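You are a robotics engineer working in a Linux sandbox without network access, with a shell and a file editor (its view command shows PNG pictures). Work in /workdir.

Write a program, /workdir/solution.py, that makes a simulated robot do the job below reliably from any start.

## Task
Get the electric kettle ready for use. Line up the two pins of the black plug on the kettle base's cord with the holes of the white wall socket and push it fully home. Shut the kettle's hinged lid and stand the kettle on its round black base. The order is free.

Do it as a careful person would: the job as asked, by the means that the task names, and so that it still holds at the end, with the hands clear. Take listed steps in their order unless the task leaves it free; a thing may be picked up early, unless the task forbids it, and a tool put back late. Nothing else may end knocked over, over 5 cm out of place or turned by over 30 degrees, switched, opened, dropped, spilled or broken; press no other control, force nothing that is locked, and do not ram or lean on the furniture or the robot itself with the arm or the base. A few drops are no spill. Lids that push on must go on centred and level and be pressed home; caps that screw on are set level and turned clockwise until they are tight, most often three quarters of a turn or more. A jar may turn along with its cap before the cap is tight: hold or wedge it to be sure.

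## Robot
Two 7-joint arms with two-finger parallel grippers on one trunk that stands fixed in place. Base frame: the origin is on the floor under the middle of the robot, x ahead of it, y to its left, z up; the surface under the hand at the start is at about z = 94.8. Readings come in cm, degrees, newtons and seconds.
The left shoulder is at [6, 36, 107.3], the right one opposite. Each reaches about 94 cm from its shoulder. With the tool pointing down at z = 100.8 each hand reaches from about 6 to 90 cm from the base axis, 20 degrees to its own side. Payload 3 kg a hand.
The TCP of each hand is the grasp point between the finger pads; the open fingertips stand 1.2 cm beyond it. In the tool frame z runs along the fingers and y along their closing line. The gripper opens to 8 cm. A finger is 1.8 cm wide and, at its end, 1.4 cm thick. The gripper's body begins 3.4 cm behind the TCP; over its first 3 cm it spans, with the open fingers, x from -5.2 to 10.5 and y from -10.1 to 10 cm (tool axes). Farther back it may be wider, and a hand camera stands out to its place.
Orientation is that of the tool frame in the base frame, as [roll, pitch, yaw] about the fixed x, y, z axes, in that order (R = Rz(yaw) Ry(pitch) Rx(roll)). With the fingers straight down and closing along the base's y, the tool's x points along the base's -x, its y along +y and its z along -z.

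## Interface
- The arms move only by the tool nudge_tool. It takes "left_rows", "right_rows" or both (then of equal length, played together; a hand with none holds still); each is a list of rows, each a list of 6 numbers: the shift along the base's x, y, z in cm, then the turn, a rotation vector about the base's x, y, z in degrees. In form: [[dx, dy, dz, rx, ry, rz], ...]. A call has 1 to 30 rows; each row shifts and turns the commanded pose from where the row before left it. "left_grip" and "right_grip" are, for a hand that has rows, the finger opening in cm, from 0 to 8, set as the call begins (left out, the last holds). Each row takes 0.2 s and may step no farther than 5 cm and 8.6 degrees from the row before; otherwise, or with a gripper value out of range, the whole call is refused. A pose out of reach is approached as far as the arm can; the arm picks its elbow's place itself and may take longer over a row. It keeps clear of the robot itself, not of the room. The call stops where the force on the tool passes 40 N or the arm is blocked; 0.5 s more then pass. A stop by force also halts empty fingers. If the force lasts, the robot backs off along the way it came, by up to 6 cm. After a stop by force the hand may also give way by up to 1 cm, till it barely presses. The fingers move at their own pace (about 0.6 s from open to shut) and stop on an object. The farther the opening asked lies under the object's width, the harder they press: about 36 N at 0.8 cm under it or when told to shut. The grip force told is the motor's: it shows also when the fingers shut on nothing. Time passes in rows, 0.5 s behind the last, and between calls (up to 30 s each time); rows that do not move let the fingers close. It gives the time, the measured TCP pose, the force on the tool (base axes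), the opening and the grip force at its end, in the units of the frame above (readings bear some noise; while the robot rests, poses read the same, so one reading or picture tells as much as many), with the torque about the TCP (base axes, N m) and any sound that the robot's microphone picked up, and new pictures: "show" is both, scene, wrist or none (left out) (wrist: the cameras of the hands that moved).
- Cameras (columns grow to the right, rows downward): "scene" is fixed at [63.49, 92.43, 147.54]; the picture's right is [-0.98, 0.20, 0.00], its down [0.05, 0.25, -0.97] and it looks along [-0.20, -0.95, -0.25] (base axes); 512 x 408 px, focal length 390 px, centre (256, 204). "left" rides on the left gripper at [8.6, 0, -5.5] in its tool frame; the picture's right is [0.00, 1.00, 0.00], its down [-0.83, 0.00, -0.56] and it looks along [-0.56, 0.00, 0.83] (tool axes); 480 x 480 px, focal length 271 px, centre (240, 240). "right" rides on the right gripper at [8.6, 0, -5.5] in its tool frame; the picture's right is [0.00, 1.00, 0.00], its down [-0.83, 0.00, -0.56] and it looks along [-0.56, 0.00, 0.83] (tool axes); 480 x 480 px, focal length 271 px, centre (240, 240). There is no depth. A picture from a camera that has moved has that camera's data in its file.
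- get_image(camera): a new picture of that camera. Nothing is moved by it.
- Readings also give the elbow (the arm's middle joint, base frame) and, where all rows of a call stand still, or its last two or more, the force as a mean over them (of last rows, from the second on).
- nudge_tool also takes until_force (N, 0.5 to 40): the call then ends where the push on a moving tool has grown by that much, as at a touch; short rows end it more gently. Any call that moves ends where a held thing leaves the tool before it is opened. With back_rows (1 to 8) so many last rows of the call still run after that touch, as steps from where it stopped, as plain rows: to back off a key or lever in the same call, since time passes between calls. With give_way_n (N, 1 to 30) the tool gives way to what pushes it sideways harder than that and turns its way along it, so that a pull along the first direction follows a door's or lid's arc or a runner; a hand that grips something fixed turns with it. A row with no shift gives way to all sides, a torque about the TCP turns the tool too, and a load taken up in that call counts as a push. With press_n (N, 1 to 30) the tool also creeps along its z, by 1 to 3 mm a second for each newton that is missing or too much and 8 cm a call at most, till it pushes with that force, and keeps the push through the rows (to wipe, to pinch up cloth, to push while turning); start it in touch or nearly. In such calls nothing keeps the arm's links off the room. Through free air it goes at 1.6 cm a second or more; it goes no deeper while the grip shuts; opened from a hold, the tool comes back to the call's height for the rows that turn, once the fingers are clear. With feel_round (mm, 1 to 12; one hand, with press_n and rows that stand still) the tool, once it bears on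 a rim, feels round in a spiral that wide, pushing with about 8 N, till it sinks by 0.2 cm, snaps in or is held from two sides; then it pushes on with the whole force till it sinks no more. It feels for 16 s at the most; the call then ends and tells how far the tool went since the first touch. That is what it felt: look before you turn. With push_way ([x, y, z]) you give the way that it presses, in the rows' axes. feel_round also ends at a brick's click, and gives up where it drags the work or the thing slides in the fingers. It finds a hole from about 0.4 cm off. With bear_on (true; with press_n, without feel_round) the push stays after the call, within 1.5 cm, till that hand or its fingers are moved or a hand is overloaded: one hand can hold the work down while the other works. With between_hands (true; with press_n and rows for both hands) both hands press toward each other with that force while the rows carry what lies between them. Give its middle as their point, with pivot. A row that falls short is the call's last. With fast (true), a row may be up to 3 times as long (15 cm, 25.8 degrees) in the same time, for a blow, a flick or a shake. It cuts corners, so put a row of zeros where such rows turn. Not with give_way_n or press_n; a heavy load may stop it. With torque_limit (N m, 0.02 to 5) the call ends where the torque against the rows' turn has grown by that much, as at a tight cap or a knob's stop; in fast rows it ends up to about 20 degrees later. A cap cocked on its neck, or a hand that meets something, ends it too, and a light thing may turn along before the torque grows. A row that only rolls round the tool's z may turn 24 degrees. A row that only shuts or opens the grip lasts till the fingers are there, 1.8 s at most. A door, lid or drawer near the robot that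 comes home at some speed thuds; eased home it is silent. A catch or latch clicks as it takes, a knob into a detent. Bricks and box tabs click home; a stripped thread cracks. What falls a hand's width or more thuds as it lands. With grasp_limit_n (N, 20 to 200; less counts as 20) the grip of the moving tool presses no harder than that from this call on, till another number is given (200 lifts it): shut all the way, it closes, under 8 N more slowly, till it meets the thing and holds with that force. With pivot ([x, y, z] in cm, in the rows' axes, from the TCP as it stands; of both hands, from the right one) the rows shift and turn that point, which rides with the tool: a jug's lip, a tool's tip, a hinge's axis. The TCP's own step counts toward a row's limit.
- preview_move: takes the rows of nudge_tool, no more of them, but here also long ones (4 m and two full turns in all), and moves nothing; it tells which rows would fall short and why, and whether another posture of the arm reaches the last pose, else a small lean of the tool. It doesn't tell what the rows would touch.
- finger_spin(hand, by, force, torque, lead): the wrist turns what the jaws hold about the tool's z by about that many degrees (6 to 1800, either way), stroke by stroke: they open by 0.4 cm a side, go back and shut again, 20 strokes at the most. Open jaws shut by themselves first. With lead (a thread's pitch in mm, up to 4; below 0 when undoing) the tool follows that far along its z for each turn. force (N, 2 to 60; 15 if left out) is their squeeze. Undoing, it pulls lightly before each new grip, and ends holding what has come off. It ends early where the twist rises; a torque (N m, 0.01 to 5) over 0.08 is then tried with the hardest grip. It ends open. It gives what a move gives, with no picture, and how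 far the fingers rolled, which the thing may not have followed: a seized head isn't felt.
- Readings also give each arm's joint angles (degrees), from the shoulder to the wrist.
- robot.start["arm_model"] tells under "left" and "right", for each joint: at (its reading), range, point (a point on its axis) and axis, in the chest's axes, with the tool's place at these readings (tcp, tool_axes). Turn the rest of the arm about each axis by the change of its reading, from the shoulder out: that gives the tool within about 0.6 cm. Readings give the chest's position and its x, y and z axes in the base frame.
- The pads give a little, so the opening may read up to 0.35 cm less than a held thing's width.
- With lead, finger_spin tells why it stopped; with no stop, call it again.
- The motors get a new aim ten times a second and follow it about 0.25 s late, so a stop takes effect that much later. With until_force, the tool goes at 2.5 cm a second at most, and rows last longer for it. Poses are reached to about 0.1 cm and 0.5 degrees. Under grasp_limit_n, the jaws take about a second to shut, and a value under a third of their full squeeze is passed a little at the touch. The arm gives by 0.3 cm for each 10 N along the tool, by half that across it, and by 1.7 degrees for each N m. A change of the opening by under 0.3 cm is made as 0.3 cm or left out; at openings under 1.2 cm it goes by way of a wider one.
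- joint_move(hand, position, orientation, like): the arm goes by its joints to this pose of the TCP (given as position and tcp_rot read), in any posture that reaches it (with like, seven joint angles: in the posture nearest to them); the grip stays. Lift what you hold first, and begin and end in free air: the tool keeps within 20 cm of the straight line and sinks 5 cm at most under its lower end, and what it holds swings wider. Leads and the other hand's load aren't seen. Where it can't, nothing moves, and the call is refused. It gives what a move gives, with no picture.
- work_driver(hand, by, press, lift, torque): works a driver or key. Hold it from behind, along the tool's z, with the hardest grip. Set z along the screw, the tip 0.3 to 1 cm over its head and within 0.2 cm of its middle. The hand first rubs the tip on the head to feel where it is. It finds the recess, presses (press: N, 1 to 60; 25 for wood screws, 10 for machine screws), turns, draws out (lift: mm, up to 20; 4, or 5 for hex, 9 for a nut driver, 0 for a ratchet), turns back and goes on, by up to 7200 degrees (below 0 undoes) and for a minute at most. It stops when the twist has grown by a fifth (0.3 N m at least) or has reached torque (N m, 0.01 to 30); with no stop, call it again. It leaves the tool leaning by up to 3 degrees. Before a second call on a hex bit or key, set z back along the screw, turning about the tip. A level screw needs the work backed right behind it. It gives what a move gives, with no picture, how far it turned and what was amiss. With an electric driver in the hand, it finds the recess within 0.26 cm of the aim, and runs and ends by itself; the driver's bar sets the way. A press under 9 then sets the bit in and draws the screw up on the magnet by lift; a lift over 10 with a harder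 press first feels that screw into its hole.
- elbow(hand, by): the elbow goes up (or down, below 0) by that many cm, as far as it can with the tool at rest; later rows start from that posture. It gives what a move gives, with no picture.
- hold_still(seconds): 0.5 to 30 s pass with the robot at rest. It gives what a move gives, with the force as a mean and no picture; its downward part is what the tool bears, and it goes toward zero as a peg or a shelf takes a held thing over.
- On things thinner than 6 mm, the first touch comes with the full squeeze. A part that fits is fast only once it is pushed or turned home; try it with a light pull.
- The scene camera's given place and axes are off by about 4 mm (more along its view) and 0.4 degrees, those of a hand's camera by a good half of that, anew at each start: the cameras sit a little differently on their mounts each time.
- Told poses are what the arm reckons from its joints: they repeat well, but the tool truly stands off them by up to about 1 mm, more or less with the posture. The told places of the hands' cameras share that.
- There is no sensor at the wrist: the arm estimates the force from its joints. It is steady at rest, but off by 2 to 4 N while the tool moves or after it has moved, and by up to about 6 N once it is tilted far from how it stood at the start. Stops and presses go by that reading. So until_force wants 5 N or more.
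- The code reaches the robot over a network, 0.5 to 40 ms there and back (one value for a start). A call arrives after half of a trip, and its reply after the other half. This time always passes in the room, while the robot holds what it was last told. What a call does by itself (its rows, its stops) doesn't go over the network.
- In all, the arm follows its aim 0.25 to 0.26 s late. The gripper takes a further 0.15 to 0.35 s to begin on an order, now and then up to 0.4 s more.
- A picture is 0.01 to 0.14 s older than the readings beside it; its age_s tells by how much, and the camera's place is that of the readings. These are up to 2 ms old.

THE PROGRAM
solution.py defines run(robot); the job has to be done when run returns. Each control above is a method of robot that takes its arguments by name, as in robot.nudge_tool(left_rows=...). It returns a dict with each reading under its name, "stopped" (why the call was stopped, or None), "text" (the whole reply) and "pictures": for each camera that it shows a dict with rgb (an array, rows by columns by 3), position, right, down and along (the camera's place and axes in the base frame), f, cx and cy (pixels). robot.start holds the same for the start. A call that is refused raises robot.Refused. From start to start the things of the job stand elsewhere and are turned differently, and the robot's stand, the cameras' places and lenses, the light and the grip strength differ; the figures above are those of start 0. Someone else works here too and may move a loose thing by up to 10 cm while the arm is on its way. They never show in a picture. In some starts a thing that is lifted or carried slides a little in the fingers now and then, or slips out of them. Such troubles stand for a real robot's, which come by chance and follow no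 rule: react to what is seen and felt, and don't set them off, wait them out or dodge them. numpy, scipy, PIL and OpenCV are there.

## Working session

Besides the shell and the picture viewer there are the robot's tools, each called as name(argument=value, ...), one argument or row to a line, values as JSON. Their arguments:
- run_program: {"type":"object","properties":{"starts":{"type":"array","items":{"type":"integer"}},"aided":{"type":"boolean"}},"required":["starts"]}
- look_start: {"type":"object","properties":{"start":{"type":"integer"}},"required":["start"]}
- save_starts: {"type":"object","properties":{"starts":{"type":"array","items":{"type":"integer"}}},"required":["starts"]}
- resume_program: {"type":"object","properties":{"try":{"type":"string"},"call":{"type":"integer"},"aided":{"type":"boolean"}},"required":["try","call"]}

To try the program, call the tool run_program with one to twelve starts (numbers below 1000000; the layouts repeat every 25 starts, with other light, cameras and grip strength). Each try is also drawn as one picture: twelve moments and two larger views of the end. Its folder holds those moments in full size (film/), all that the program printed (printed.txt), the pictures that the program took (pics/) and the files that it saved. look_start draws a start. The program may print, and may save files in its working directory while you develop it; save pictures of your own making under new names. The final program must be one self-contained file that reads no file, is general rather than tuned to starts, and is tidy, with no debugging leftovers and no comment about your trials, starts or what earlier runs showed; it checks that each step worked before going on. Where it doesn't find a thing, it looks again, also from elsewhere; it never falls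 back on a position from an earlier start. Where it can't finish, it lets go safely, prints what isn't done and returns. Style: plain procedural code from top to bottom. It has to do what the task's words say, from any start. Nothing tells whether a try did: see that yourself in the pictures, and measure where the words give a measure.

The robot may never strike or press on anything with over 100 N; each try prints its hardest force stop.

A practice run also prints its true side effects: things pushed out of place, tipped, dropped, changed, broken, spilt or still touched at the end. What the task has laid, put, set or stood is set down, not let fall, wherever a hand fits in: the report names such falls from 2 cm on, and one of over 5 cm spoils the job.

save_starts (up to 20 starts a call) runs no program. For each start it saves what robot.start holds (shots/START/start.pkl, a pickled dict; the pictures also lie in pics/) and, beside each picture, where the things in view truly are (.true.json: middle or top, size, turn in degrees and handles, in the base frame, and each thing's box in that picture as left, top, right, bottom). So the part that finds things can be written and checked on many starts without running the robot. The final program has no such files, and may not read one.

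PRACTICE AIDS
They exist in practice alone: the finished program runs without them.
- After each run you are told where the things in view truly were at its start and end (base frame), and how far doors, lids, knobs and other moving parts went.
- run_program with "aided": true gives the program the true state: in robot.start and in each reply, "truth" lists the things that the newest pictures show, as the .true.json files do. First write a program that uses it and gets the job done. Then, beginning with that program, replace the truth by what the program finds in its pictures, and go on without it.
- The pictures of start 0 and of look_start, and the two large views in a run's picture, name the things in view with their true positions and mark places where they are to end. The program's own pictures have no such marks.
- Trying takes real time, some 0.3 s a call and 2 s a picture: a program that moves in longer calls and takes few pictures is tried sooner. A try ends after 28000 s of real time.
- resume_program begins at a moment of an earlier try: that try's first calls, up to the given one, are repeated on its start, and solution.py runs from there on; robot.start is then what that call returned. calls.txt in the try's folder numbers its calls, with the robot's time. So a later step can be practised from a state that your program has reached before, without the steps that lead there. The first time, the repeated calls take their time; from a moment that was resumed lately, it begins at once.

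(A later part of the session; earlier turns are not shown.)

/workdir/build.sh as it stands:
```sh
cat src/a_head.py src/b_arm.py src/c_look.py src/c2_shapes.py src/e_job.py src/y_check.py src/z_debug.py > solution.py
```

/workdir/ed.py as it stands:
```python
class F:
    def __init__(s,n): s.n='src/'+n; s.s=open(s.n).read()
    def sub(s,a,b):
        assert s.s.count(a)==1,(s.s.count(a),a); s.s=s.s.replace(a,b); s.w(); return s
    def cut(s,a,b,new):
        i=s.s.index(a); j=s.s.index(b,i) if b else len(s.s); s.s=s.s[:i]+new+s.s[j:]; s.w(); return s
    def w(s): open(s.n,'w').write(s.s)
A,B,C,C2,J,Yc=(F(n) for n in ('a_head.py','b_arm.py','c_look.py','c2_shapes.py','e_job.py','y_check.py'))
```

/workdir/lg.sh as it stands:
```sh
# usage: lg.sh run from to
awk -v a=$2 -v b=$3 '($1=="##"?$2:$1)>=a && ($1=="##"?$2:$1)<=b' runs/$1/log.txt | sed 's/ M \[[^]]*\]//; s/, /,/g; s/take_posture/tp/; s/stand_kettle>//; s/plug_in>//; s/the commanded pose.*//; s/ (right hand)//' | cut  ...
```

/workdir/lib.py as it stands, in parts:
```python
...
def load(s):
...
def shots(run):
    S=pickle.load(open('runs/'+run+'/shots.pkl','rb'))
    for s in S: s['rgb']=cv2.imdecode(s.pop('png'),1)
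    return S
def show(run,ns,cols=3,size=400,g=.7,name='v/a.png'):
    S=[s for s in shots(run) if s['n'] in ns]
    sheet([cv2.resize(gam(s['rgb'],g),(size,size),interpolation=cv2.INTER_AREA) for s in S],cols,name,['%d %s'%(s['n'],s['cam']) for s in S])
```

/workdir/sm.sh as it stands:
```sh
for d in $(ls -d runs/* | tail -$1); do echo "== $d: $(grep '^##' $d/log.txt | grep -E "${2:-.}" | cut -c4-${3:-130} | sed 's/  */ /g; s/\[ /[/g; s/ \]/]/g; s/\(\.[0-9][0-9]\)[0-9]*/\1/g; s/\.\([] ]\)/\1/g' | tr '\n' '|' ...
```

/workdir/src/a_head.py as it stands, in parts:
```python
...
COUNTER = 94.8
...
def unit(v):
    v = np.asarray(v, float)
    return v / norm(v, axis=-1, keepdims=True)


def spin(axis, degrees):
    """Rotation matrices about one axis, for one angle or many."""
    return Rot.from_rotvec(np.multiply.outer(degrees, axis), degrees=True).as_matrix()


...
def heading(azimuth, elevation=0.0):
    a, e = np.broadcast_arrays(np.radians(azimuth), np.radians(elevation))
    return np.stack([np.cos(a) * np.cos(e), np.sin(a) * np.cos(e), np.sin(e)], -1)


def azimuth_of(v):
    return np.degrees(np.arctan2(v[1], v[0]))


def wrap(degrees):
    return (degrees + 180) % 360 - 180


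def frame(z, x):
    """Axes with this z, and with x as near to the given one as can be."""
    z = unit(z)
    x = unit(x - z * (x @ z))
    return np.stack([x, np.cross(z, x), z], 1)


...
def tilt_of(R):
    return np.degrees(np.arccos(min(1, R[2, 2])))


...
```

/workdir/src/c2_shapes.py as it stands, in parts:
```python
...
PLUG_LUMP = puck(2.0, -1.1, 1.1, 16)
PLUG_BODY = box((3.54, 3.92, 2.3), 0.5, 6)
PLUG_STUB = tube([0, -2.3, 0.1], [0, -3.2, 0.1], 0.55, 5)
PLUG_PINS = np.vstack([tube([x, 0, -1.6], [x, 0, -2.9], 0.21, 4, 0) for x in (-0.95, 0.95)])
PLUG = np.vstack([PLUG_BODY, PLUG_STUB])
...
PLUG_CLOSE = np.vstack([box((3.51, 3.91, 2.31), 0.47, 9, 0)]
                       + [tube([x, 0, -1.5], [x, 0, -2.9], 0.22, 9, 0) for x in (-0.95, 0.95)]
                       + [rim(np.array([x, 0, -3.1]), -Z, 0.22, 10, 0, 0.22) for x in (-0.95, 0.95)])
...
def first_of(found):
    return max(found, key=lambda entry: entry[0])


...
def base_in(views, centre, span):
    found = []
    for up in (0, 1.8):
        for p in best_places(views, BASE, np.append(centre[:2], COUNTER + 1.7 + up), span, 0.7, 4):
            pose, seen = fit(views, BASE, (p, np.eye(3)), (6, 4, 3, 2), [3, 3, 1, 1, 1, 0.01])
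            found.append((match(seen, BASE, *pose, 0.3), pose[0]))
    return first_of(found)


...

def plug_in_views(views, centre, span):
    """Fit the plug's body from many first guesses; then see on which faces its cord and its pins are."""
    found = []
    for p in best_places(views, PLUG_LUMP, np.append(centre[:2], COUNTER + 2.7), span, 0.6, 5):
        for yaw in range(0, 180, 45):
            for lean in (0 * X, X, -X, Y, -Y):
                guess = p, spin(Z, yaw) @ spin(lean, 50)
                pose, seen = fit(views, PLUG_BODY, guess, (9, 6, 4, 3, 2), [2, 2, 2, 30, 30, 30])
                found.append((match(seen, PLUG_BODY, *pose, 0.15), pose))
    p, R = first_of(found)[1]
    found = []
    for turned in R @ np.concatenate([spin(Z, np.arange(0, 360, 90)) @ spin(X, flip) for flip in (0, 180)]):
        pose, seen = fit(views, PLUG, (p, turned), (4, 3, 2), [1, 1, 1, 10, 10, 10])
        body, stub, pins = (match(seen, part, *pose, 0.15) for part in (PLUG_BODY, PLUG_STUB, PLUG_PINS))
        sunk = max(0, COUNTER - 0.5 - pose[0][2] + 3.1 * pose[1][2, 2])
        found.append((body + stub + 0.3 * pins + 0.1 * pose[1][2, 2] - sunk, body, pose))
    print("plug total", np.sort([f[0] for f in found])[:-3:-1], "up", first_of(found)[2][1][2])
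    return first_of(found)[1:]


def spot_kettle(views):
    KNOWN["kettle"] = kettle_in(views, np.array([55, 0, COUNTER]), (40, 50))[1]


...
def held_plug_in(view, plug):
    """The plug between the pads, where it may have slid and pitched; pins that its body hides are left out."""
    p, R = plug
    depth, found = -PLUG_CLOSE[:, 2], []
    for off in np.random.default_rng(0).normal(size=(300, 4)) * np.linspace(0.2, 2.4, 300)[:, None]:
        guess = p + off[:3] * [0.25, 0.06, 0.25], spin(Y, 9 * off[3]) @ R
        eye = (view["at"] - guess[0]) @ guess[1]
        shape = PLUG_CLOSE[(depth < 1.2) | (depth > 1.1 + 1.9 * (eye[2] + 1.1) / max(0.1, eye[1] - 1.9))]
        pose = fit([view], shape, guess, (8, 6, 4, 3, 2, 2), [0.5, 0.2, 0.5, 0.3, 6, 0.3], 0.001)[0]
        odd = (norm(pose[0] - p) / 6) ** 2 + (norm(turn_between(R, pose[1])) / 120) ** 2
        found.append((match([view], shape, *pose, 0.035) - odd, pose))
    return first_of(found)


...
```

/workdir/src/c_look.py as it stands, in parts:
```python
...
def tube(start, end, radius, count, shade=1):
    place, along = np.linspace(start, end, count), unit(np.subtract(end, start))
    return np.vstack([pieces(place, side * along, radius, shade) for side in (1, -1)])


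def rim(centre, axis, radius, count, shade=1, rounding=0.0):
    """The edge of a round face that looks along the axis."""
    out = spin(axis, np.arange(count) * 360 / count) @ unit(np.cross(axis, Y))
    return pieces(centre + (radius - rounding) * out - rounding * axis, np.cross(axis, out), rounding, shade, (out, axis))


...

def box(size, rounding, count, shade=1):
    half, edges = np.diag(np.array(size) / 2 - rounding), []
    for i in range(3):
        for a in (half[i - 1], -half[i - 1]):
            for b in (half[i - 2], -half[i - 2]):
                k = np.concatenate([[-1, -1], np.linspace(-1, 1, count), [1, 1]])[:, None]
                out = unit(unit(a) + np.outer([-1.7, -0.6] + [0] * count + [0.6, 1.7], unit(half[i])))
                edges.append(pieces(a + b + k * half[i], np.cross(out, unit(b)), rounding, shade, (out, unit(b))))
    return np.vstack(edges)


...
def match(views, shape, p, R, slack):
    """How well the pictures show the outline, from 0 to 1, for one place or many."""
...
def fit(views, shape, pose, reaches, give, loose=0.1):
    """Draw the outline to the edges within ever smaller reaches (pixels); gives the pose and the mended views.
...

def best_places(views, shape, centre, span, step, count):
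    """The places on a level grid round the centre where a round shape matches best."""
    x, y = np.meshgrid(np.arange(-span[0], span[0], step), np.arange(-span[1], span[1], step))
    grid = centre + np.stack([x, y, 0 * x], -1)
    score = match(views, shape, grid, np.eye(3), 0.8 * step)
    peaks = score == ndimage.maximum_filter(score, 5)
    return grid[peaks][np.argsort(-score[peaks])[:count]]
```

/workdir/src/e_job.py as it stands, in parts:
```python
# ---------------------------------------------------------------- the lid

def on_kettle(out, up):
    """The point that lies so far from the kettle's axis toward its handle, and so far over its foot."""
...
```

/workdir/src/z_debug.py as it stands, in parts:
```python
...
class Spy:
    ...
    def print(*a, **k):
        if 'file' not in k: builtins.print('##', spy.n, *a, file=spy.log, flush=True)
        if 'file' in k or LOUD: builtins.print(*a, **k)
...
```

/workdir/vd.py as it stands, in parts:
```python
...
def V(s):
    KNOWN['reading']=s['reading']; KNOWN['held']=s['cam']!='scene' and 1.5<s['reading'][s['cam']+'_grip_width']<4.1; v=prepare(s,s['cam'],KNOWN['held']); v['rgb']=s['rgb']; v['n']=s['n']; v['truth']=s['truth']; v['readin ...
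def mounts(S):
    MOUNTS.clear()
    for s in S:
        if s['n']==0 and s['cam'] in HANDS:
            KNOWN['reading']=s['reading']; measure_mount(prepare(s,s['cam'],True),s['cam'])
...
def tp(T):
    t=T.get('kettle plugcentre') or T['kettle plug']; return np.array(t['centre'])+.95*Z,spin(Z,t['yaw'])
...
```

run_program(
  starts=[24,9,11,8,10,20],
  aided=true,
)

```text
start 24: the program ran to its end; ended at 498 s after 294 calls; force stops 0; side effects: none; picture: runs/015_start24/film.png
truly, at the start (base frame, cm): kettle plug middle [68.3, -0.6, 96.9], turned -19.0 degrees; wall socket middle [95.2, -21.5, 103.6], turned -90.0 degrees; kettle lid middle [31.0, -2.4, 120.4], turned to 81.8 degrees (shut 0.0, open 82.0); kettle middle [32.1, -4.3, 104.6], turned 119.0 degrees; kettle base top [83.7, -4.8, 96.5], turned 94.0 degrees; kettle switch middle [39.4, 2.5, 97.0], turned to 0.0 degrees (shut 0.0, open 14.0); dish cloth middle [58.2, -27.2, 94.9], its own corners [[47.8, -16.4, 95.1], [47.2, -37.0, 94.9], [68.1, -37.7, 94.9], [68.6, -17.0, 94.9]], 100% lying open; breaded croquette middle [55.7, 13.0, 96.2]; breaded croquette middle [56.6, 7.6, 96.2]; steel pan middle [56.5, 5.0, 96.8], turned -90.0 degrees; breaded croquette middle [57.4, 2.4, 96.2]
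truly, at the end (base frame, cm): kettle plug middle [93.7, -21.5, 103.6], turned -88.0 degrees; wall socket middle [95.2, -21.5, 103.6], turned -90.0 degrees; kettle lid middle [85.7, -11.3, 116.3], turned to -0.0 degrees (shut 0.0, open 82.0); kettle middle [83.0, -11.8, 106.2], turned -170.0 degrees; kitchen scale middle [80.0, -35.0, 95.7], turned -90.0 degrees; kettle base cord middle [90.3, -21.8, 98.1]; dish cloth middle [58.2, -27.2, 94.9], its own corners [[47.8, -16.4, 95.1], [47.2, -37.0, 94.9], [68.1, -37.7, 94.9], [68.6, -17.0, 94.9]], 100% lying open; teacup middle [102.0, -27.0, 113.1], turned -40.0 degrees; kettle base middle [86.0, -11.4, 95.9], turned -139.0 degrees; light switch rocker middle [93.3, -47.0, 134.3], turned to 7.0 degrees (shut -7.0, open 7.0); teacup middle [102.0, -14.5, 113.1], turned -50.0 degrees; kettle switch middle [78.9, -2.7, 98.6], turned to 0.0 degrees (shut 0.0, open 14.0); breaded croquette middle [56.3, -3.0, 96.2]; tumbler middle [113.0, -20.0, 114.6], turned -90.0 degrees; teacup middle [102.0, -2.0, 113.1], turned -60.0 degrees; breaded croquette middle [57.3, 2.4, 96.2]
truly, parts that move: kettle lid turns from 0 (shut) to 82 (open) degrees: 81.8 at the start, -0 to 81.8 on the way, -0 at the end; kettle switch turns from 0 (shut) to 14 (open) degrees: 0 at the start, 0 to 0 on the way, 0 at the end; soap pump slides from 0 (shut) to 14 (open) mm: -0 at the start, -0 to -0 on the way, -0 at the end; light switch rocker turns from -7 (shut) to 7 (open) degrees: 7 at the start, 7 to 7 on the way, 7 at the end; kitchen scale tare button slides from 0 (shut) to 2 (open) mm: -0 at the start, -0 to -0 on the way, -0 at the end

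start 9: the program ran to its end; ended at 813 s after 475 calls; force stops 0; side effects: kettle tipped; picture: runs/015_start9/film.png
truly, at the start (base frame, cm): kettle plug middle [76.9, -16.8, 96.8], turned -43.0 degrees; wall socket middle [95.2, -16.5, 103.6], turned -90.0 degrees; kettle lid middle [35.2, 13.2, 114.7], turned to -0.0 degrees (shut 0.0, open 82.0); kettle middle [34.7, 15.9, 104.6], turned 101.0 degrees; kettle base top [85.9, -1.9, 96.5], turned -169.0 degrees; kettle switch middle [43.7, 20.1, 97.0], turned to 0.0 degrees (shut 0.0, open 14.0); breaded croquette middle [55.7, 18.0, 96.2]; breaded croquette middle [56.6, 12.7, 96.2]; measuring jug middle [74.5, 29.0, 102.0], turned -90.0 degrees; side plate middle [56.5, 35.0, 95.8], turned -90.0 degrees; steel pan middle [56.5, 10.0, 96.8], turned -90.0 degrees
truly, at the end (base frame, cm): kettle plug middle [91.8, -7.8, 99.0], turned 53.0 degrees; wall socket middle [95.2, -16.5, 103.6], turned -90.0 degrees; kettle lid middle [65.2, -1.4, 114.4], turned to -0.0 degrees (shut 0.0, open 82.0); kettle middle [69.7, -1.8, 105.0], turned -164.0 degrees; kettle base top [86.0, -1.6, 96.5], turned -162.0 degrees; noodle bowl middle [56.5, 55.0, 98.7], turned -90.0 degrees
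truly, parts that move: kettle lid turns from 0 (shut) to 82 (open) degrees: -0 at the start, -0 to -0 on the way, -0 at the end; kettle switch turns from 0 (shut) to 14 (open) degrees: 0 at the start, 0 to 0 on the way, -0 at the end; soap pump slides from 0 (shut) to 14 (open) mm: -0 at the start, -0 to -0 on the way, -0 at the end; light switch rocker turns from -7 (shut) to 7 (open) degrees: 7 at the start, 7 to 7 on the way, 7 at the end; kitchen scale tare button slides from 0 (shut) to 2 (open) mm: -0 at the start, -0 to -0 on the way, -0 at the end

start 11: the program ran to its end; ended at 299 s after 182 calls; force stops 0; side effects: none; picture: runs/015_start11/film.png
truly, at the start (base frame, cm): kettle plug middle [78.4, -21.3, 96.8], turned -33.0 degrees; wall socket middle [95.2, -21.5, 103.6], turned -90.0 degrees; kettle lid middle [26.2, -21.4, 120.4], turned to 81.8 degrees (shut 0.0, open 82.0); kettle middle [26.3, -19.2, 104.6], turned -93.0 degrees; kettle base top [85.6, -6.3, 96.5], turned -168.0 degrees
truly, at the end (base frame, cm): kettle plug middle [93.8, -21.5, 103.6], turned -90.0 degrees; wall socket middle [95.2, -21.5, 103.6], turned -90.0 degrees; kettle lid middle [85.8, -4.4, 116.3], turned to -0.0 degrees (shut 0.0, open 82.0); kettle middle [83.0, -4.8, 106.2], turned -170.0 degrees; teacup middle [102.0, -27.0, 113.1], turned -40.0 degrees; kettle base cord middle [87.4, -18.7, 96.5]; teacup middle [102.0, -14.5, 113.1], turned -50.0 degrees; kitchen scale middle [80.0, -35.0, 95.7], turned -90.0 degrees; kettle base middle [86.0, -4.1, 95.9], turned -149.0 degrees; dish cloth middle [58.2, -27.2, 94.9], its own corners [[47.8, -16.3, 95.1], [47.2, -37.0, 94.9], [68.1, -37.7, 94.9], [68.6, -17.0, 94.9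]], 100% lying open; teacup middle [102.0, -2.0, 113.1], turned -60.0 degrees; light switch rocker middle [93.4, -47.0, 134.3], turned to 7.0 degrees (shut -7.0, open 7.0); kettle switch middle [79.0, 4.2, 98.6], turned to 0.0 degrees (shut 0.0, open 14.0); tumbler middle [113.0, -20.0, 114.6], turned -90.0 degrees; breaded croquette middle [56.5, -3.0, 96.2]; tumbler middle [113.0, -10.5, 114.6], turned -90.0 degrees
truly, parts that move: kettle lid turns from 0 (shut) to 82 (open) degrees: 81.8 at the start, -0 to 81.8 on the way, -0 at the end; kettle switch turns from 0 (shut) to 14 (open) degrees: 0 at the start, 0 to 0 on the way, 0 at the end; light switch rocker turns from -7 (shut) to 7 (open) degrees: 7 at the start, 7 to 7 on the way, 7 at the end; kitchen scale tare button slides from 0 (shut) to 2 (open) mm: -0 at the start, -0 to -0 on the way, -0 at the end

start 8: the program ran to its end; ended at 339 s after 213 calls; force stops 0; side effects: none; picture: runs/015_start8/film.png
truly, at the start (base frame, cm): kettle plug middle [80.5, -20.9, 96.9], turned -103.0 degrees; wall socket middle [95.2, -21.5, 103.6], turned -90.0 degrees; kettle lid middle [30.1, 12.8, 120.4], turned to 81.8 degrees (shut 0.0, open 82.0); kettle middle [31.6, 11.2, 104.6], turned 131.0 degrees; kettle base top [78.0, -5.2, 96.5], turned -90.0 degrees; kettle switch middle [37.3, 19.3, 97.0], turned to 0.0 degrees (shut 0.0, open 14.0)
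truly, at the end (base frame, cm): kettle plug middle [93.8, -21.5, 103.6], turned -90.0 degrees; wall socket middle [95.2, -21.5, 103.6], turned -90.0 degrees; kettle lid middle [80.2, -4.2, 116.3], turned to -0.0 degrees (shut 0.0, open 82.0); kettle middle [77.4, -4.6, 106.2], turned -170.0 degrees; dish cloth middle [58.2, -27.2, 94.9], its own corners [[47.8, -16.3, 95.1], [47.2, -37.0, 94.9], [68.1, -37.7, 94.9], [68.6, -17.0, 94.9]], 100% lying open; kitchen scale middle [80.0, -35.0, 95.7], turned -90.0 degrees; breaded croquette middle [56.5, -3.0, 96.2]; kettle base middle [80.4, -4.0, 95.9], turned -66.0 degrees; breaded croquette middle [57.4, 2.4, 96.2]; kettle switch middle [73.4, 4.5, 98.6], turned to 0.0 degrees (shut 0.0, open 14.0); kettle base cord middle [91.7, -15.1, 96.5]; steel pan middle [56.5, 5.0, 96.8], turned -90.0 degrees; breaded croquette middle [56.6, 7.7, 96.2]; teacup middle [102.0, -27.0, 113.1], turned -40.0 degrees; teacup middle [102.0, -14.5, 113.1], turned -50.0 degrees; breaded croquette middle [55.7, 13.0, 96.2]
truly, parts that move: kettle lid turns from 0 (shut) to 82 (open) degrees: 81.8 at the start, -0 to 81.8 on the way, -0 at the end; kettle switch turns from 0 (shut) to 14 (open) degrees: 0 at the start, 0 to 0 on the way, 0 at the end; spray bottle trigger turns from 0 (shut) to 20 (open) degrees: -0 at the start, -0 to -0 on the way, -0 at the end; light switch rocker turns from -7 (shut) to 7 (open) degrees: 7 at the start, 7 to 7 on the way, 7 at the end; kitchen scale tare button slides from 0 (shut) to 2 (open) mm: -0 at the start, -0 to -0 on the way, -0 at the end

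start 10: the program ran to its end; ended at 332 s after 203 calls; force stops 0; side effects: none; picture: runs/015_start10/film.png
truly, at the start (base frame, cm): kettle plug middle [81.5, -22.5, 96.9], turned 143.0 degrees; wall socket middle [95.2, -21.5, 103.6], turned -90.0 degrees; kettle lid middle [27.7, -4.0, 120.4], turned to 81.8 degrees (shut 0.0, open 82.0); kettle middle [29.6, -3.0, 104.6], turned -152.0 degrees; kettle base top [78.0, -5.2, 96.5], turned -90.0 degrees; breaded croquette middle [55.7, 13.0, 96.2]; breaded croquette middle [56.6, 7.7, 96.2]
truly, at the end (base frame, cm): kettle plug middle [93.8, -21.5, 103.6], turned -90.0 degrees; wall socket middle [95.2, -21.5, 103.6], turned -90.0 degrees; kettle lid middle [77.7, -7.8, 116.3], turned to -0.0 degrees (shut 0.0, open 82.0); kettle middle [74.9, -8.2, 106.2], turned -170.0 degrees; dish cloth middle [58.2, -27.2, 94.9], its own corners [[47.8, -16.3, 95.1], [47.2, -37.0, 94.9], [68.1, -37.7, 94.9], [68.6, -17.0, 94.9]], 100% lying open; kitchen scale tare button middle [71.4, -40.5, 96.7], slid to -0.0 (shut 0.0, open 0.2); kitchen scale middle [80.0, -35.0, 95.7], turned -90.0 degrees; breaded croquette middle [56.5, -3.0, 96.2]; kettle base middle [77.9, -7.5, 95.9], turned -83.0 degrees; kettle switch middle [70.9, 0.8, 98.6], turned to 0.0 degrees (shut 0.0, open 14.0); kettle base cord middle [89.9, -18.0, 97.4]; breaded croquette middle [57.4, 2.4, 96.2]; steel pan middle [56.5, 5.0, 96.8], turned -90.0 degrees; breaded croquette middle [56.6, 7.7, 96.2]; teacup middle [102.0, -27.0, 113.1], turned -40.0 degrees; teacup middle [102.0, -14.5, 113.1], turned -50.0 degrees
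truly, parts that move: kettle lid turns from 0 (shut) to 82 (open) degrees: 81.8 at the start, -0 to 81.8 on the way, -0 at the end; kettle switch turns from 0 (shut) to 14 (open) degrees: 0 at the start, 0 to 0 on the way, 0 at the end; soap pump slides from 0 (shut) to 14 (open) mm: -0 at the start, -0 to -0 on the way, -0 at the end; kitchen scale tare button slides from 0 (shut) to 2 (open) mm: -0 at the start, -0 to -0 on the way, -0 at the end

start 20: the program ran to its end; ended at 344 s after 219 calls; force stops 0; side effects: none; picture: runs/015_start20/film.png
truly, at the start (base frame, cm): kettle plug middle [71.7, -30.9, 96.9], turned 12.0 degrees; wall socket middle [95.2, -31.5, 103.6], turned -90.0 degrees; kettle lid middle [33.6, 9.9, 120.4], turned to 81.8 degrees (shut 0.0, open 82.0); kettle middle [32.5, 8.1, 104.6], turned 58.0 degrees; kettle base top [83.3, -17.0, 96.5], turned -169.0 degrees; kettle switch middle [41.9, 4.9, 97.0], turned to 0.0 degrees (shut 0.0, open 14.0); side plate middle [56.5, 20.0, 95.8], turned -90.0 degrees
truly, at the end (base frame, cm): kettle plug middle [93.8, -31.5, 103.6], turned -90.0 degrees; wall socket middle [95.2, -31.5, 103.6], turned -90.0 degrees; kettle lid middle [84.0, -17.2, 116.3], turned to -0.0 degrees (shut 0.0, open 82.0); kettle middle [81.2, -17.7, 106.2], turned -170.0 degrees; kitchen scale middle [80.0, -45.0, 95.7], turned -90.0 degrees; kettle base cord middle [86.6, -30.3, 96.8]; dish cloth middle [58.2, -37.2, 94.9], its own corners [[47.8, -26.3, 95.1], [47.2, -47.0, 94.9], [68.1, -47.7, 94.9], [68.6, -27.0, 94.9]], 100% lying open; teacup middle [102.0, -37.0, 113.1], turned -40.0 degrees; kettle base middle [83.9, -17.1, 95.9], turned -146.0 degrees; teacup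 middle [102.0, -24.5, 113.1], turned -50.0 degrees; kettle switch middle [77.2, -8.6, 98.6], turned to 0.0 degrees (shut 0.0, open 14.0); breaded croquette middle [56.5, -13.0, 96.2]; light switch rocker middle [93.4, -57.0, 134.3], turned to 7.0 degrees (shut -7.0, open 7.0); breaded croquette middle [57.4, -7.6, 96.2]; teacup middle [102.0, -12.0, 113.1], turned -60.0 degrees; steel pan middle [56.5, -5.0, 96.8], turned -90.0 degrees
truly, parts that move: kettle lid turns from 0 (shut) to 82 (open) degrees: 81.8 at the start, -0 to 81.8 on the way, -0 at the end; kettle switch turns from 0 (shut) to 14 (open) degrees: 0 at the start, 0 to 0 on the way, 0 at the end; soap pump slides from 0 (shut) to 14 (open) mm: -0 at the start, -0 to -0 on the way, -0 at the end; light switch rocker turns from -7 (shut) to 7 (open) degrees: 7 at the start, 7 to 7 on the way, 7 at the end; kitchen scale tare button slides from 0 (shut) to 2 (open) mm: -0 at the start, -0 to -0 on the way, -0 at the end
```

```bash
cd /workdir; sh sm.sh 6
```

```text
== runs/015_start10: 64 plug total [1.7 1.32] up [0.03 -0.04 1]|64 E plug 0.71 [-0.1 -0 0.1] [-2 -2 0] 1|87 E inhand [-0.1 0 0.1] -2.0 91|89 E inhand [-0 -0 0] 0.0 89|91 went [1.26 0.03 0.07] [-6.8 0 -0.4]|97 pushed snap [-19.6 -1.9 -0.4]|107 plug_gap 0.93 [-0.01 0.02 -0.04] [-0.05 0.82 0.26]|203 seated 0.74 [0.2 0.02 -0.03] 0.63 0.17|
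== runs/015_start11: 71 plug total [1.48 1.26] up [-0.04 0.32 0.95]|71 E plug 0.67 [-0.2 -0.2 -0] [19 2 -0] 20|76 check_plug 0.53 [-0.2 -0.32 -0.29]|94 E inhand [0 -0 -0.1] 1.0 90|96 E inhand [0 0 -0.1] 0.0 91|98 went [1.24 0.02 -0.11] [-10.7 1.2 -3.4]|104 pushed snap [-19 -1.8 -2.5]|114 plug_gap 0.92 [-0.12 -0.05 0.05] [0.07 0.88 0.1]|182 seated 0.76 [0.39 0.04 -0.04] 0.76 0.05|
== runs/015_start20: 65 plug total [1.39 1.12] up [-0.07 0.09 0.99]|65 E plug 0.66 [0.1 -0.1 0] [5 4 -0] 6|68 check_plug 0.55 [0.17 -0.22 -0.34]|93 E inhand [-0.1 -0 -0] -0.0 90|95 E inhand [-0 0.1 -0] 0.0 91|97 went [1.41 0.04 -0.06] [-4.9 0.2 -0.8]|102 pushed snap [-17.3 -0.4 -1.1]|112 plug_gap 0.92 [-0.05 -0.08 -0.01] [0.16 1.03 0.02]|151 REFUSED {'position': [25.8, 22.0, 132.1], 'like': [70.4, -76.7, -8.5, 143.9, -29.4, 83.2, -72.5]}|152 REFUSED {'position': [25.8, 22.0, 132.1], 'like': [70.4, -76.7, -8.5, 143.9, -29.4, 83.2, -72.5]}|217 seated 0.75 [0.57 0.03 -0.06] 0.59 0.07|
== runs/015_start24: 64 plug total [1.16 0.92] up [-0.04 -0.05 1]|64 E plug 0.48 [-0.1 0.1 0.1] [-3 2 1] 1|64 E spot [4, 32, 29, 6]|72 plug total [1.03 0.95] up [0.88 -0.06 0.47]|72 E plug 0.54 [0 -0 -0.1] [-3 -62 2] 1|72 TROUBLE plug_in the plug is out of reach|81 plug_gap 0.14 [-1.58 0.11 0] [0.63 -9.52 0.4]|97 plug total [1.1 0.84] up [-0.02 -0.05 1]|97 E plug 0.50 [-0 0.1 0] [-3 1 0] 1|97 E spot [32, 6, 28, 17]|97 E spot [6, 28, 17, 39]|107 plug total [0.61 0.56] up [0.16 -0.5 0.85]|107 E plug 0.34 [1.5 -0.7 -0.3] [-30 21 -102] 1|134 E inhand [-0 0.1 -0.3] -16.0 112|141 E inhand [-0.1 0 -0.1] -1.0 96|143 went [1.05 -0.02 -0.19] [-1.7 0 -3.3]|144 FEEL clock: 267.6|150 pushed snap [-23.2 -3.6 -0.8]|161 plug_gap 0.90 [0 0.07 0.08] [-0.1 -0.15 1.58]|219 check_kettle 0.28 [0.48 1.53 0.25]|219 TROUBLE stand_kettle the kettle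 has been moved|294 seated 0.75 [0.24 0.17 -0.01] 0.76 0.02|
== runs/015_start8: 65 plug total [1.63 1.42] up [0 0.12 0.99]|65 E plug 0.73 [-0.2 -0.1 0] [7 -0 -0] 9|85 E inhand [0.1 0 -0.1] -1.0 91|87 E inhand [0.1 0 -0.1] -0.0 91|89 went [1.37 0.04 -0.06] [-6.3 -0.9 1.1]|95 pushed snap [-18.4 -3.7 0.7]|105 plug_gap 0.92 [-0.09 -0.04 0] [0.14 0.72 0.04]|148 REFUSED {'position': [28.0, 25.2, 132.0], 'like': [66.4, -78.8, -11.9, 143.9, -30.1, 83.0, -78.5]}|212 seated 0.74 [0.24 0.07 -0.03] 0.60 0.15|
== runs/015_start9: 55 plug total [1.35 1.21] up [0.74 0.32 0.58]|55 E plug 0.56 [-0.3 -0.2 0.1] [18 -51 -7] 20|73 TROUBLE plug_in the plug had to be set down anew|84 plug_gap 0.11 [-1.36 0.06 0.07] [0.1 -5.32 -0.62]|101 plug total [1.39 0.97] up [-0.82 -0.18 0.54]|101 E plug 0.60 [-0.6 -0.4 -0.5] [-18 55 10] 59|108 TROUBLE plug_in the plug is not between the fingers|119 plug_gap 0.12 [-1.52 0.01 0.02] [-1.16 -7.64 -2.89]|136 plug total [1.63 1.39] up [-0.84 -0.2 0.51]|136 E plug 0.68 [-0.5 -0.5 -0.5] [-19 56 10] 60|150 TROUBLE plug_in the plug had to be set down anew|162 plug_gap 0.10 [-1.47 0.01 0.01] [-1.32 -6.49 -0.77]|170 E spot [12, 5, 11, 13]|179 plug total [0.61 0.48] up [-0 -0.03 1]|179 E plug 0.34 [-7.2 -7.5 -0.7] [-1 -1 74] 34|188 plug total [1.52 1.37] up [-0.49 -0.25 0.83]|188 E plug 0.65 [-0.4 -0.2 -0.2] [-17 29 5] 34|194 TROUBLE plug_in the plug is not between the fingers|203 plug_gap 0.11 [-1.53 -0 0.01] [-0.19 -6.24 -1.78]|220 plug total [1.52 1.32] up [-0.83 -0.21 0.52]|220 E plug 0.63 [-0.6 -0.4 -0.5] [-20 55 10] 60|233 TROUBLE plug_in the plug had to be set down anew|236 Not done: plugging in (the plug had to be set down anew).|282 REFUSED {'position': [28.0, 28.6, 132.2], 'like': [67.8, -83.4, -13.5, 143.4, -32.5, 87.5, -80.0]}|332 kettle_grasp 0.71 [8.05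 -0 17.02] 7.65|335 kettle_grasp 0.11 [8.04 0.02 17.05] 14.64|335 TROUBLE stand_kettle the kettle hangs askew|346 seated 0.23 [5.53 -11.84 0.27] 1.84 0.02|390 TROUBLE stand_kettle the kettle is not to be seen|396 E base 0.40 [0 0.1 0.1]|400 E base 0.41 [0.1 -0.1 0]|407 E base 0.38 [0.1 0 0.1]|407 TROUBLE stand_kettle the base is not to be seen|412 E base 0.38 [0 0.1 0.2]|416 E base 0.42 [0.1 -0.1 0.1]|423 E base 0.39 [0.1 0 -0]|423 TROUBLE stand_kettle the base is not to be seen|428 E base 0.37 [1.9 -11.2 1.9]|432 E base 0.44 [0.1 -0 0]|473 TROUBLE stand_kettle the kettle is not to be seen|474 Not done: standing the kettle on its base (the kettle is not to be seen).|
```

```bash
cd /workdir && sh lg.sh 015_start9 326 338 260 | sed 's/\[[-0-9,]*\] F/F/; s/carry_kettle>//; s/plug\[.*ttle/ttle/' | cut -c1-150; python -c "
from lib import *
S=shots('015_start9'); print([(s['n'],s['stack'][-3]) for s in S if 44<s['n']<58 or 92<s['n']<102 or 236<s['n']<246 or 320<s['n']<348])
n=[s['n'] for s in S if 47<s['n']<56][-4:]+[[s['n'] for s in S if 236<s['n']][0],328,332,335]
show('015_start9',n,4,300,.6)"
```

```text
326 553.4 follow>tp r [66.51,-20.53,115.79] F [2.0,0.4,-10.2] w 2.39   ttle[70.8,-18.1,108.5]/-150.0/1
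327 554.5 follow>tp r [70.09,-19.28,115.78] F [0.6,0.2,-9.2] w 2.39   ttle[74.7,-17.6,108.5]/-160.0/1
328 555.4 kettle_grasp>snap r [70.14,-19.3,115.82] F [0.5,0.6,-8.7] w 2.39   ttle[74.8,-17.6,108.5]/-160.0/1
329 556.9 follow>tp r [74.01,-17.94,115.86] F [-0.4,-0.9,-7.3] w 2.39   ttle[78.9,-17.2,108.6]/-171.0/1
330 558.5 follow>tp r [75.06,-14.23,115.79] F [0.5,0.2,-9.9] w 2.39   ttle[80.0,-13.5,108.5]/-171.0/1
331 559.4 follow>tp r [75.97,-10.93,116.59] F [-7.4,-4.4,0.9] w 2.39   ttle[80.6,-11.2,109.0]/-171.0/7
332 560.3 kettle_grasp>snap r [75.95,-10.88,116.55] F [-6.9,-3.7,0.5] w 2.39   ttle[80.6,-11.2,108.9]/-171.0/7
## 332 kettle_grasp 0.7184701204745093 [ 8.05 -0.   17.02] 7.655208186875001
333 561.5 follow>tp r [76.7,-7.34,116.87] F [-12.2,-5.0,6.9] w 2.42   ttle[81.1,-9.3,109.0]/-171.0/19
334 562.4 follow>tp r [77.53,-3.66,117.33] F [-16.6,-3.7,12.4] w 2.44   ttle[81.6,-7.1,109.6]/-172.0/31
335 563.4 kettle_grasp>snap r [77.53,-3.57,117.36] F [-17.0,-3.6,12.4] w 2.44   ttle[81.6,-7.1,109.6]/-172.0/31
## 335 kettle_grasp 0.11770505322946391 [ 8.04  0.02 17.05] 14.644357172640875
## 335 TROUBLE stand_kettle the kettle hangs askew
336 565.3 back_off>set_down>glide r [77.42,-3.63,117.53] F [-4.6,-0.9,0.0] w 2.39  stopped in row 6: the force on the tool changed by as much as was a
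337 567.7 back_off>release r [77.46,-3.73,117.88] F [-1.2,0.1,-0.7] w 4.81   ttle[80.4,-7.3,108.7]/153.0/16
338 571.7 back_off>glide r [72.46,-4.5,123.85] F [2.1,2.6,-2.6] w 4.78   ttle[69.6,-3.9,105.0]/178.0/40
[(46, 'find_plug'), (48, 'find_plug'), (50, 'find_plug'), (53, 'find_plug'), (55, 'find_plug'), (57, 'pick_plug'), (94, 'find_plug'), (96, 'find_plug'), (99, 'find_plug'), (101, 'find_plug'), (239, 'find_base'), (242, 'find_base'), (244, 'find_base'), (324, 'carry_kettle'), (328, 'carry_kettle'), (332, 'carry_kettle'), (335, 'carry_kettle'), (341, 'kettle_seated'), (344, 'kettle_seated'), (346, 'kettle_seated')]
```

View /workdir/v/a.png

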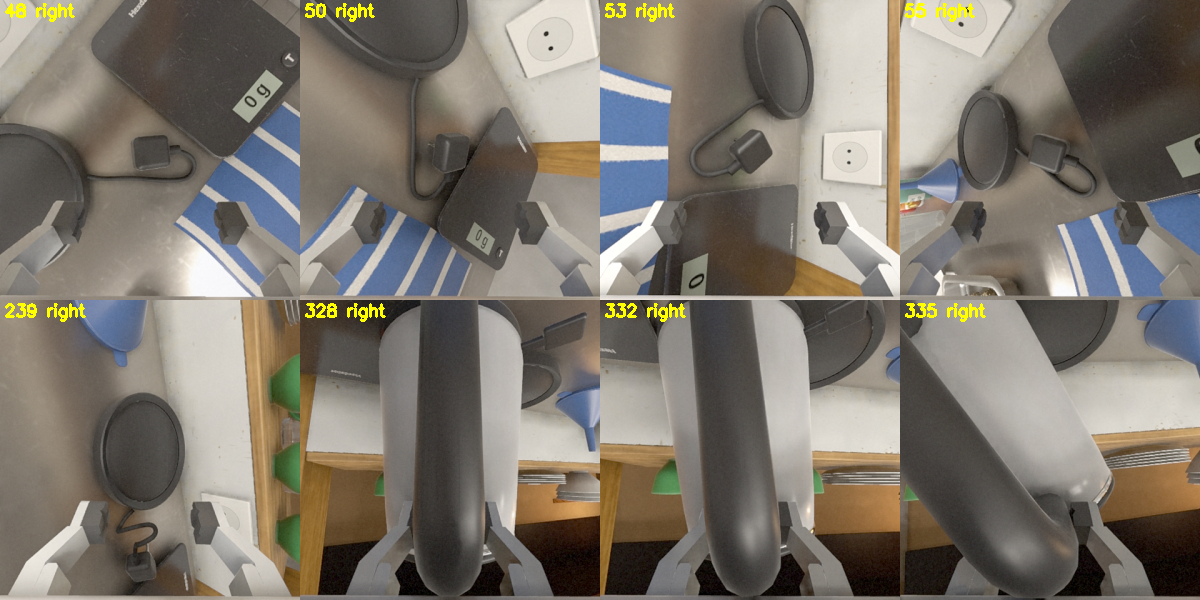

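```bash
cd /workdir && cat > mkpl.py <<'E'
from vd import *
G=[]
for run in sorted(os.listdir('runs')):
    if run<'009' or run[:3] in('011','012','013') or not os.path.exists('runs/%s/shots.pkl'%run): continue
    f='v/pl_%s.pkl'%run
    if os.path.exists(f): continue
    S=shots(run); mounts(S); cur=[]; G=[]; last=None
    for s in S+[None]:
        ok=s and s['stack'][-3:-2]==['find_plug'] and s['truth']
        tgt=s['position']+19*np.array(s['along']) if ok else None
        ok=ok and norm(tgt-tp(s['truth'])[0])<5.5
        if cur and (not ok or norm(tgt-last)>1):
            if len(cur)>1: G.append((run,last,cur))
            cur=[]
        if ok:
            v=V(s); v['light']=v['light'].astype(np.float16); v['rgb']=cv2.imencode('.jpg',v['rgb'])[1]; cur.append(v); last=tgt
    pickle.dump(G,open(f,'wb'))
E
python mkpl.py; cat > tp4.py <<'E'
from vd import *
import sys
def data():
    for f in sorted(glob.glob('v/pl_*.pkl')):
        for run,c,g in pickle.load(open(f,'rb')):
            for v in g: v['light']=v['light'].astype(np.float32); v['rgb']=cv2.imdecode(v['rgb'],1)
            yield run,c,g
def unhidden(view, shape, p, R):
    rays = shape[:, :3] + np.linspace(0.3, 5, 16)[:, None, None] * unit((view["at"] - p) @ R - shape[:, :3])
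    return shape[~np.all(np.abs(rays) < [1.8, 2.0, 1.15], -1).any(0)]
def evid(views,shape,pose,slack):
    parts=[unhidden(v,shape,*pose) for v in views]
    return sum(len(s)*match([v],s,*pose,slack) for v,s in zip(views,parts) if len(s))/len(shape)/len(views),sum(map(len,parts))/len(shape)/len(views)
if __name__=='__main__':
  OUT=[]
  for run,c,views in data():
    T=views[-1]['truth']['kettle plugcentre']; found=[]
    if T['centre'][2]>99: continue
    for p in best_places(views, PLUG_LUMP, np.append(c[:2], COUNTER + 2.7), (5,5), 0.6, 5):
        for yaw in range(0, 180, 30):
            for lean in (0 * X, X, -X, Y, -Y):
                pose, seen = fit(views, PLUG_BODY, (p, spin(Z, yaw) @ spin(lean, 50)), (9, 6, 4, 3, 2), [2, 2, 2, 30, 30, 30])
                found.append((match(seen, PLUG_BODY, *pose, 0.15), pose))
    found.sort(key=lambda e:-e[0]); H=[]
    for s,pose in found:
        if len(H)<4 and all(abs(pose[1][:,2]@h[1][:,2])<.93 for h in H): H.append(pose)
    F=[]
    for p,R in H:
        for turned in R @ np.concatenate([spin(Z, np.arange(0, 360, 90)) @ spin(X, flip) for flip in (0, 180)]):
            pose, seen = fit(views, PLUG, (p, turned), (4, 3, 2), [1, 1, 1, 10, 10, 10]); p2,R2=pose; u=R2[2]
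            low=p2[2]-max(np.abs(u)@[1.77,1.96,1.15],3.1*u[2]+.95*abs(u[0]))-COUNTER
            good=norm(p2-.95*R2[:,2]-T['centre'])<.5 and abs(tilt_of(R2)-T['tilt'])<8 and abs(wrap(azimuth_of(R2[:,0])-T['yaw']))<20
            F.append([good,match(seen,PLUG_BODY,*pose,.15),*evid(seen,PLUG_STUB,pose,.15),*evid(seen,PLUG_PINS,pose,.12),low,u[2],match(seen,PLUG_BODY*np.r_[np.ones(13),0],*pose,.1)])
    OUT.append((run,views[0]['n'],T['tilt'],np.array(F)))
  pickle.dump(OUT,open('v/feat.pkl','wb'))
E
time python tp4.py; cat > tp5.py <<'E'
import pickle,numpy as np
np.set_printoptions(precision=2,suppress=True,linewidth=170)
def sc(F): return F[:,1]+.5*(F[:,2]-.2*F[:,3])+.5*(F[:,4]-.35*F[:,5])-np.minimum(.2,.5*np.maximum(0,abs(F[:,6])-.1))-np.maximum(0,-F[:,6]-.5)+.1*F[:,7]
for run,n,t,F in pickle.load(open('v/feat.pkl','rb')):
    s=sc(F); g=F[:,0]>0
    if not g.any(): print(run,n,t,'NONE',F[s.argmax()]); continue
    a=np.argmax(np.where(g,s,-9)); b=np.argmax(np.where(g,-9,s))
    print(run[1:3],run[9:],n,t,'%.2f %.2f'%(s[a],s[a]-s[b]),*((F[a,1:],F[b,1:]) if s[a]-s[b]<.15 else ()))
E
python tp5.py
```

```text
09 1 32 7 0.93 0.22
09 13 32 0 1.02 0.28
09 2 33 8 0.94 0.28
09 24 34 1 0.62 0.11 [ 0.51  0.25  1.    0.01  0.08 -0.06  1.    0.66] [ 0.52 -0.01  0.67  0.01  0.08 -0.15  1.    0.65]
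009_start24 64 27 NONE [0.   0.39 0.51 1.   0.03 0.08 0.07 0.72 0.46]
10 0 51 3 1.23 0.35
010_start19 48 58 NONE [ 0.    0.42  0.3   0.5   0.05  0.25 -0.23  0.9   0.45]
10 19 80 48 0.99 0.18
10 19 113 53 0.83 0.07 [0.66 0.24 0.5  0.2  0.28 0.13 0.6  0.75] [0.65 0.21 1.   0.2  0.28 0.12 0.6  0.76]
10 19 146 55 0.67 0.03 [0.62 0.09 0.55 0.23 0.28 0.23 0.56 0.75] [0.62 0.11 1.   0.23 0.28 0.23 0.56 0.75]
10 24 48 1 0.70 0.13 [ 0.47  0.44  0.95  0.05  0.12 -0.05  1.    0.65] [0.42 0.47 1.   0.03 0.19 0.14 0.57 0.52]
10 24 78 1 0.79 0.21
10 5 39 1 0.84 0.19
14 0 59 3 1.24 0.35
14 24 57 1 0.69 0.14 [ 0.47  0.43  0.9   0.03  0.12 -0.01  1.    0.64] [0.39 0.45 0.95 0.03 0.19 0.14 0.58 0.51]
14 24 114 1 0.74 0.18
14 24 123 1 0.76 0.16
14 24 164 4 0.80 0.21
14 24 201 4 0.80 0.24
14 24 238 4 0.93 0.29
14 5 46 1 0.80 0.12 [0.54 0.46 0.8  0.06 0.06 0.   1.   0.71] [ 0.56  0.21  0.6   0.02  0.12 -0.06  0.93  0.63]
14 6 60 1 1.00 0.17
15 10 58 1 1.09 0.32
15 11 64 20 1.02 0.31
15 20 59 6 0.96 0.18
15 24 57 1 0.70 0.10 [ 0.48  0.43  0.9   0.03  0.12 -0.02  1.    0.65] [0.45 0.47 0.95 0.05 0.28 0.07 0.44 0.54]
15 24 66 1 0.72 0.13 [0.55 0.31 0.95 0.05 0.09 0.05 1.   0.7 ] [ 0.56 -0.02  0.6   0.04  0.09  0.01  1.    0.72]
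15 24 91 1 0.68 0.18
15 8 59 9 1.10 0.37
15 9 48 20 0.87 0.22
15 9 94 59 0.94 0.30
15 9 129 60 1.05 0.25
15 9 181 34 0.99 0.12 [0.65 0.7  0.95 0.   0.   0.01 0.83 0.73] [0.55 0.71 0.9  0.02 0.12 0.17 0.98 0.62]
15 9 213 60 0.97 0.24
real	1m3.953s
user	1m4.057s
sys	0m0.080s
```

```bash
cd /workdir && python - <<'E'
from ed import *
C.cut('def best_places',None,'''def best_places(views, shape, centre, span, step, count, R=np.eye(3)):
    """The places on a level grid round the centre where a shape matches best."""
    x, y = np.meshgrid(np.arange(-span[0], span[0], step), np.arange(-span[1], span[1], step))
    grid = centre + np.stack([x, y, 0 * x], -1)
    score = match(views, shape, grid, R, 0.8 * step)
    peaks = score == ndimage.maximum_filter(score, 5)
    return grid[peaks][np.argsort(-score[peaks])[:count]]


''')
C2.cut('def plug_in_views','def spot_kettle','''def unhidden(view, part, p, R):
    """The pieces of a part of the plug that its body does not hide."""
    rays = part[:, :3] + np.linspace(0.3, 5, 16)[:, None, None] * unit((view["at"] - p) @ R - part[:, :3])
    return part[~np.all(np.abs(rays) < PLUG_HALF, -1).any(0)]


def resting_height(R):
    """How high the middle of the plug's body is over the surface that it rests on."""
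    return max(np.abs(R[2]) @ PLUG_HALF, 3.1 * R[2, 2] + 0.95 * abs(R[2, 0]))


def plug_likeness(views, p, R):
    """How well the body, the cord's stub and the pins show, and how well the plug could rest like that."""
    score = (match(views, PLUG_BODY, p, R, 0.15) + match(views, PLUG_EDGES, p, R, 0.1)) / 2 + 0.1 * R[2, 2]
    for view in views:
        for part, chance in ((PLUG_STUB, 0.2), (PLUG_PINS, 0.35)):
            shown = unhidden(view, part, p, R)
            if len(shown):
                score += (match([view], shown, p, R, 0.13) - chance) * len(shown) / len(part) / len(views) / 2
    afloat = p[2] - resting_height(R) - COUNTER
    return score - np.clip(abs(afloat) / 2 - 0.05, 0, 0.2) - max(0, -afloat - 0.5)


def plug_in_views(views, centre, span):
    """Fit the plug's body from many first guesses; then see on which faces its cord and its pins are."""
    bodies = []
    for yaw in range(0, 180, 20):
        for R in spin(Z, yaw) @ np.concatenate([spin(X, [0, 25, -25, 50, -50]), spin(Y, [30, -30, 60, -60])]):
            for p in best_places(views, PLUG_BODY, np.append(centre[:2], COUNTER + 2.8), span, 0.5, 2, R):
                pose, seen = fit(views, PLUG_BODY, (p, R), (7, 5, 4, 3, 2), [2, 2, 2, 30, 30, 30])
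                bodies.append((match(seen, PLUG_BODY, *pose, 0.15) + match(seen, PLUG_EDGES, *pose, 0.1), pose))
    found = []
    while bodies and len(found) < 40:
        p, R = first_of(bodies)[1]
        bodies = [(score, pose) for score, pose in bodies if abs(pose[1][:, 2] @ R[:, 2]) < 0.93 or norm(pose[0] - p) > 1]
        for turned in R @ np.concatenate([spin(Z, np.arange(0, 360, 90)) @ spin(X, flip) for flip in (0, 180)]):
            pose, seen = fit(views, PLUG, (p, turned), (4, 3, 2), [1, 1, 1, 10, 10, 10])
            found.append((plug_likeness(seen, *pose), pose))
    print("plug total", np.sort([f[0] for f in found])[:-3:-1], "up", first_of(found)[1][1][2])
    return first_of(found)


''')
C2.cut('PLUG_BODY =','\n\n# ------','''PLUG_HALF = np.array([1.76, 1.96, 1.15])
PLUG_BODY = box(PLUG_HALF, 0.48, 6)
PLUG_EDGES = box(PLUG_HALF, 0.48, 9, 0)
PLUG_STUB = tube([0, -2.3, 0.1], [0, -3.2, 0.1], 0.55, 5)
PLUG_PINS = np.vstack([tube([x, 0, -1.5], [x, 0, -2.9], 0.22, 9, 0) for x in (-0.95, 0.95)])
PIN_TIPS = np.vstack([rim(np.array([x, 0, -3.1]), -Z, 0.22, 10, 0, 0.22) for x in (-0.95, 0.95)])
PLUG = np.vstack([PLUG_BODY, PLUG_STUB])
SEATED = frame(-X, -Y)
''')
C.sub('def box(size, rounding','def box(half, rounding').sub('np.diag(np.array(size) / 2 - rounding)','np.diag(half - rounding)')
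C2.sub('depth, found = -PLUG_CLOSE[:, 2], []','found = []')
C2.cut('''        eye = (view["at"] - guess[0])''','        pose = fit([view], shape, guess','''        shape = np.vstack([PLUG_EDGES, unhidden(view, PLUG_PINS, *guess), unhidden(view, PIN_TIPS, *guess)])
''')
C2.sub('; pins that its body hides are left out.','.')
E
sh build.sh; cat > tp6.py <<'E'
from tp4 import *
M.print=lambda *a:globals().update(LAST=a)
for run,c,views in data():
    if len(sys.argv)>1 and run<sys.argv[1]: continue
    T=views[-1]['truth']['kettle plugcentre']; t0=time.time()
    if T['centre'][2]>99: continue
    s,(p,R)=plug_in_views(views,c,(4,4)); m=LAST[1]
    good=norm(p-.95*R[:,2]-T['centre'])<.5 and abs(tilt_of(R)-T['tilt'])<8 and abs(wrap(azimuth_of(R[:,0])-T['yaw']))<20
    f=[plug_in_views(views,c+8*heading(a+views[0]['n']),(4,4)) for a in (0,180)]
    print(run[1:3],run[9:],views[0]['n'],T['tilt'],'' if good else 'BAD',m,np.array([x[0] for x in f if norm(x[1][0]-p)>1.5]),end=' | ')
print(time.time()-t0)
E
python tp6.py
```

```text
09 1 32 7  [1.   0.82] [0.29 0.38] | 09 13 32 0  [1.05 0.92] [0.43 0.38] | 09 2 33 8  [1.   0.68] [0.24 0.23] | 09 24 34 1  [0.67 0.64] [0.33 0.47] | 09 24 64 27  [0.66 0.6 ] [0.3  0.52] | 10 0 51 3  [1.22 1.21] [0.23 0.5 ] | 10 19 48 58  [0.89 0.65] [0.33 0.36] | 10 19 80 48  [1.02 0.83] [0.24 0.41] | 10 19 113 53  [0.89 0.8 ] [0.13 0.37] | 10 19 146 55  [0.75 0.71] [0.36 0.39] | 10 24 48 1  [0.79 0.61] [0.24 0.37] | 10 24 78 1  [0.87 0.64] [0.27 0.38] | 10 5 39 1  [0.92 0.71] [0.24 0.34] | 14 0 59 3  [1.24 1.24] [0.22 0.43] | 14 24 57 1  [0.8  0.78] [0.27 0.46] | 14 24 114 1  [0.8 0.6] [0.4  0.41] | 14 24 123 1  [0.85 0.66] [0.34 0.24] | 14 24 164 4  [0.89 0.62] [0.44 0.35] | 14 24 201 4  [0.89 0.63] [0.42 0.37] | 14 24 238 4  [1.   0.72] [0.37 0.21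] | 14 5 46 1  [0.92 0.74] [0.27 0.32] | 14 6 60 1  [1.05 0.76] [0.27 0.36] | 15 10 58 1  [1.11 1.08] [0.39 0.22] | 15 11 64 20  [1.08 0.76] [0.38 0.31] | 15 20 59 6  [1.  0.7] [0.26 0.33] | 15 24 57 1  [0.79 0.57] [0.25 0.42] | 15 24 66 1  [0.8  0.67] [0.34] | 15 24 91 1  [0.76 0.57] [0.21 0.44] | 15 8 59 9  [1.15 0.88] [0.32 0.27] | 15 9 48 20  [0.98 0.69] [0.26 0.37] | 15 9 94 59  [0.98 0.68] [0.48 0.24] | 15 9 129 60  [1.1  0.83] [0.44 0.29] | 15 9 181 34  [1.04 0.9 ] [0.24 0.25] | 15 9 213 60  [1.01 0.76] [0.39 0.33] | 18.006698608398438
```

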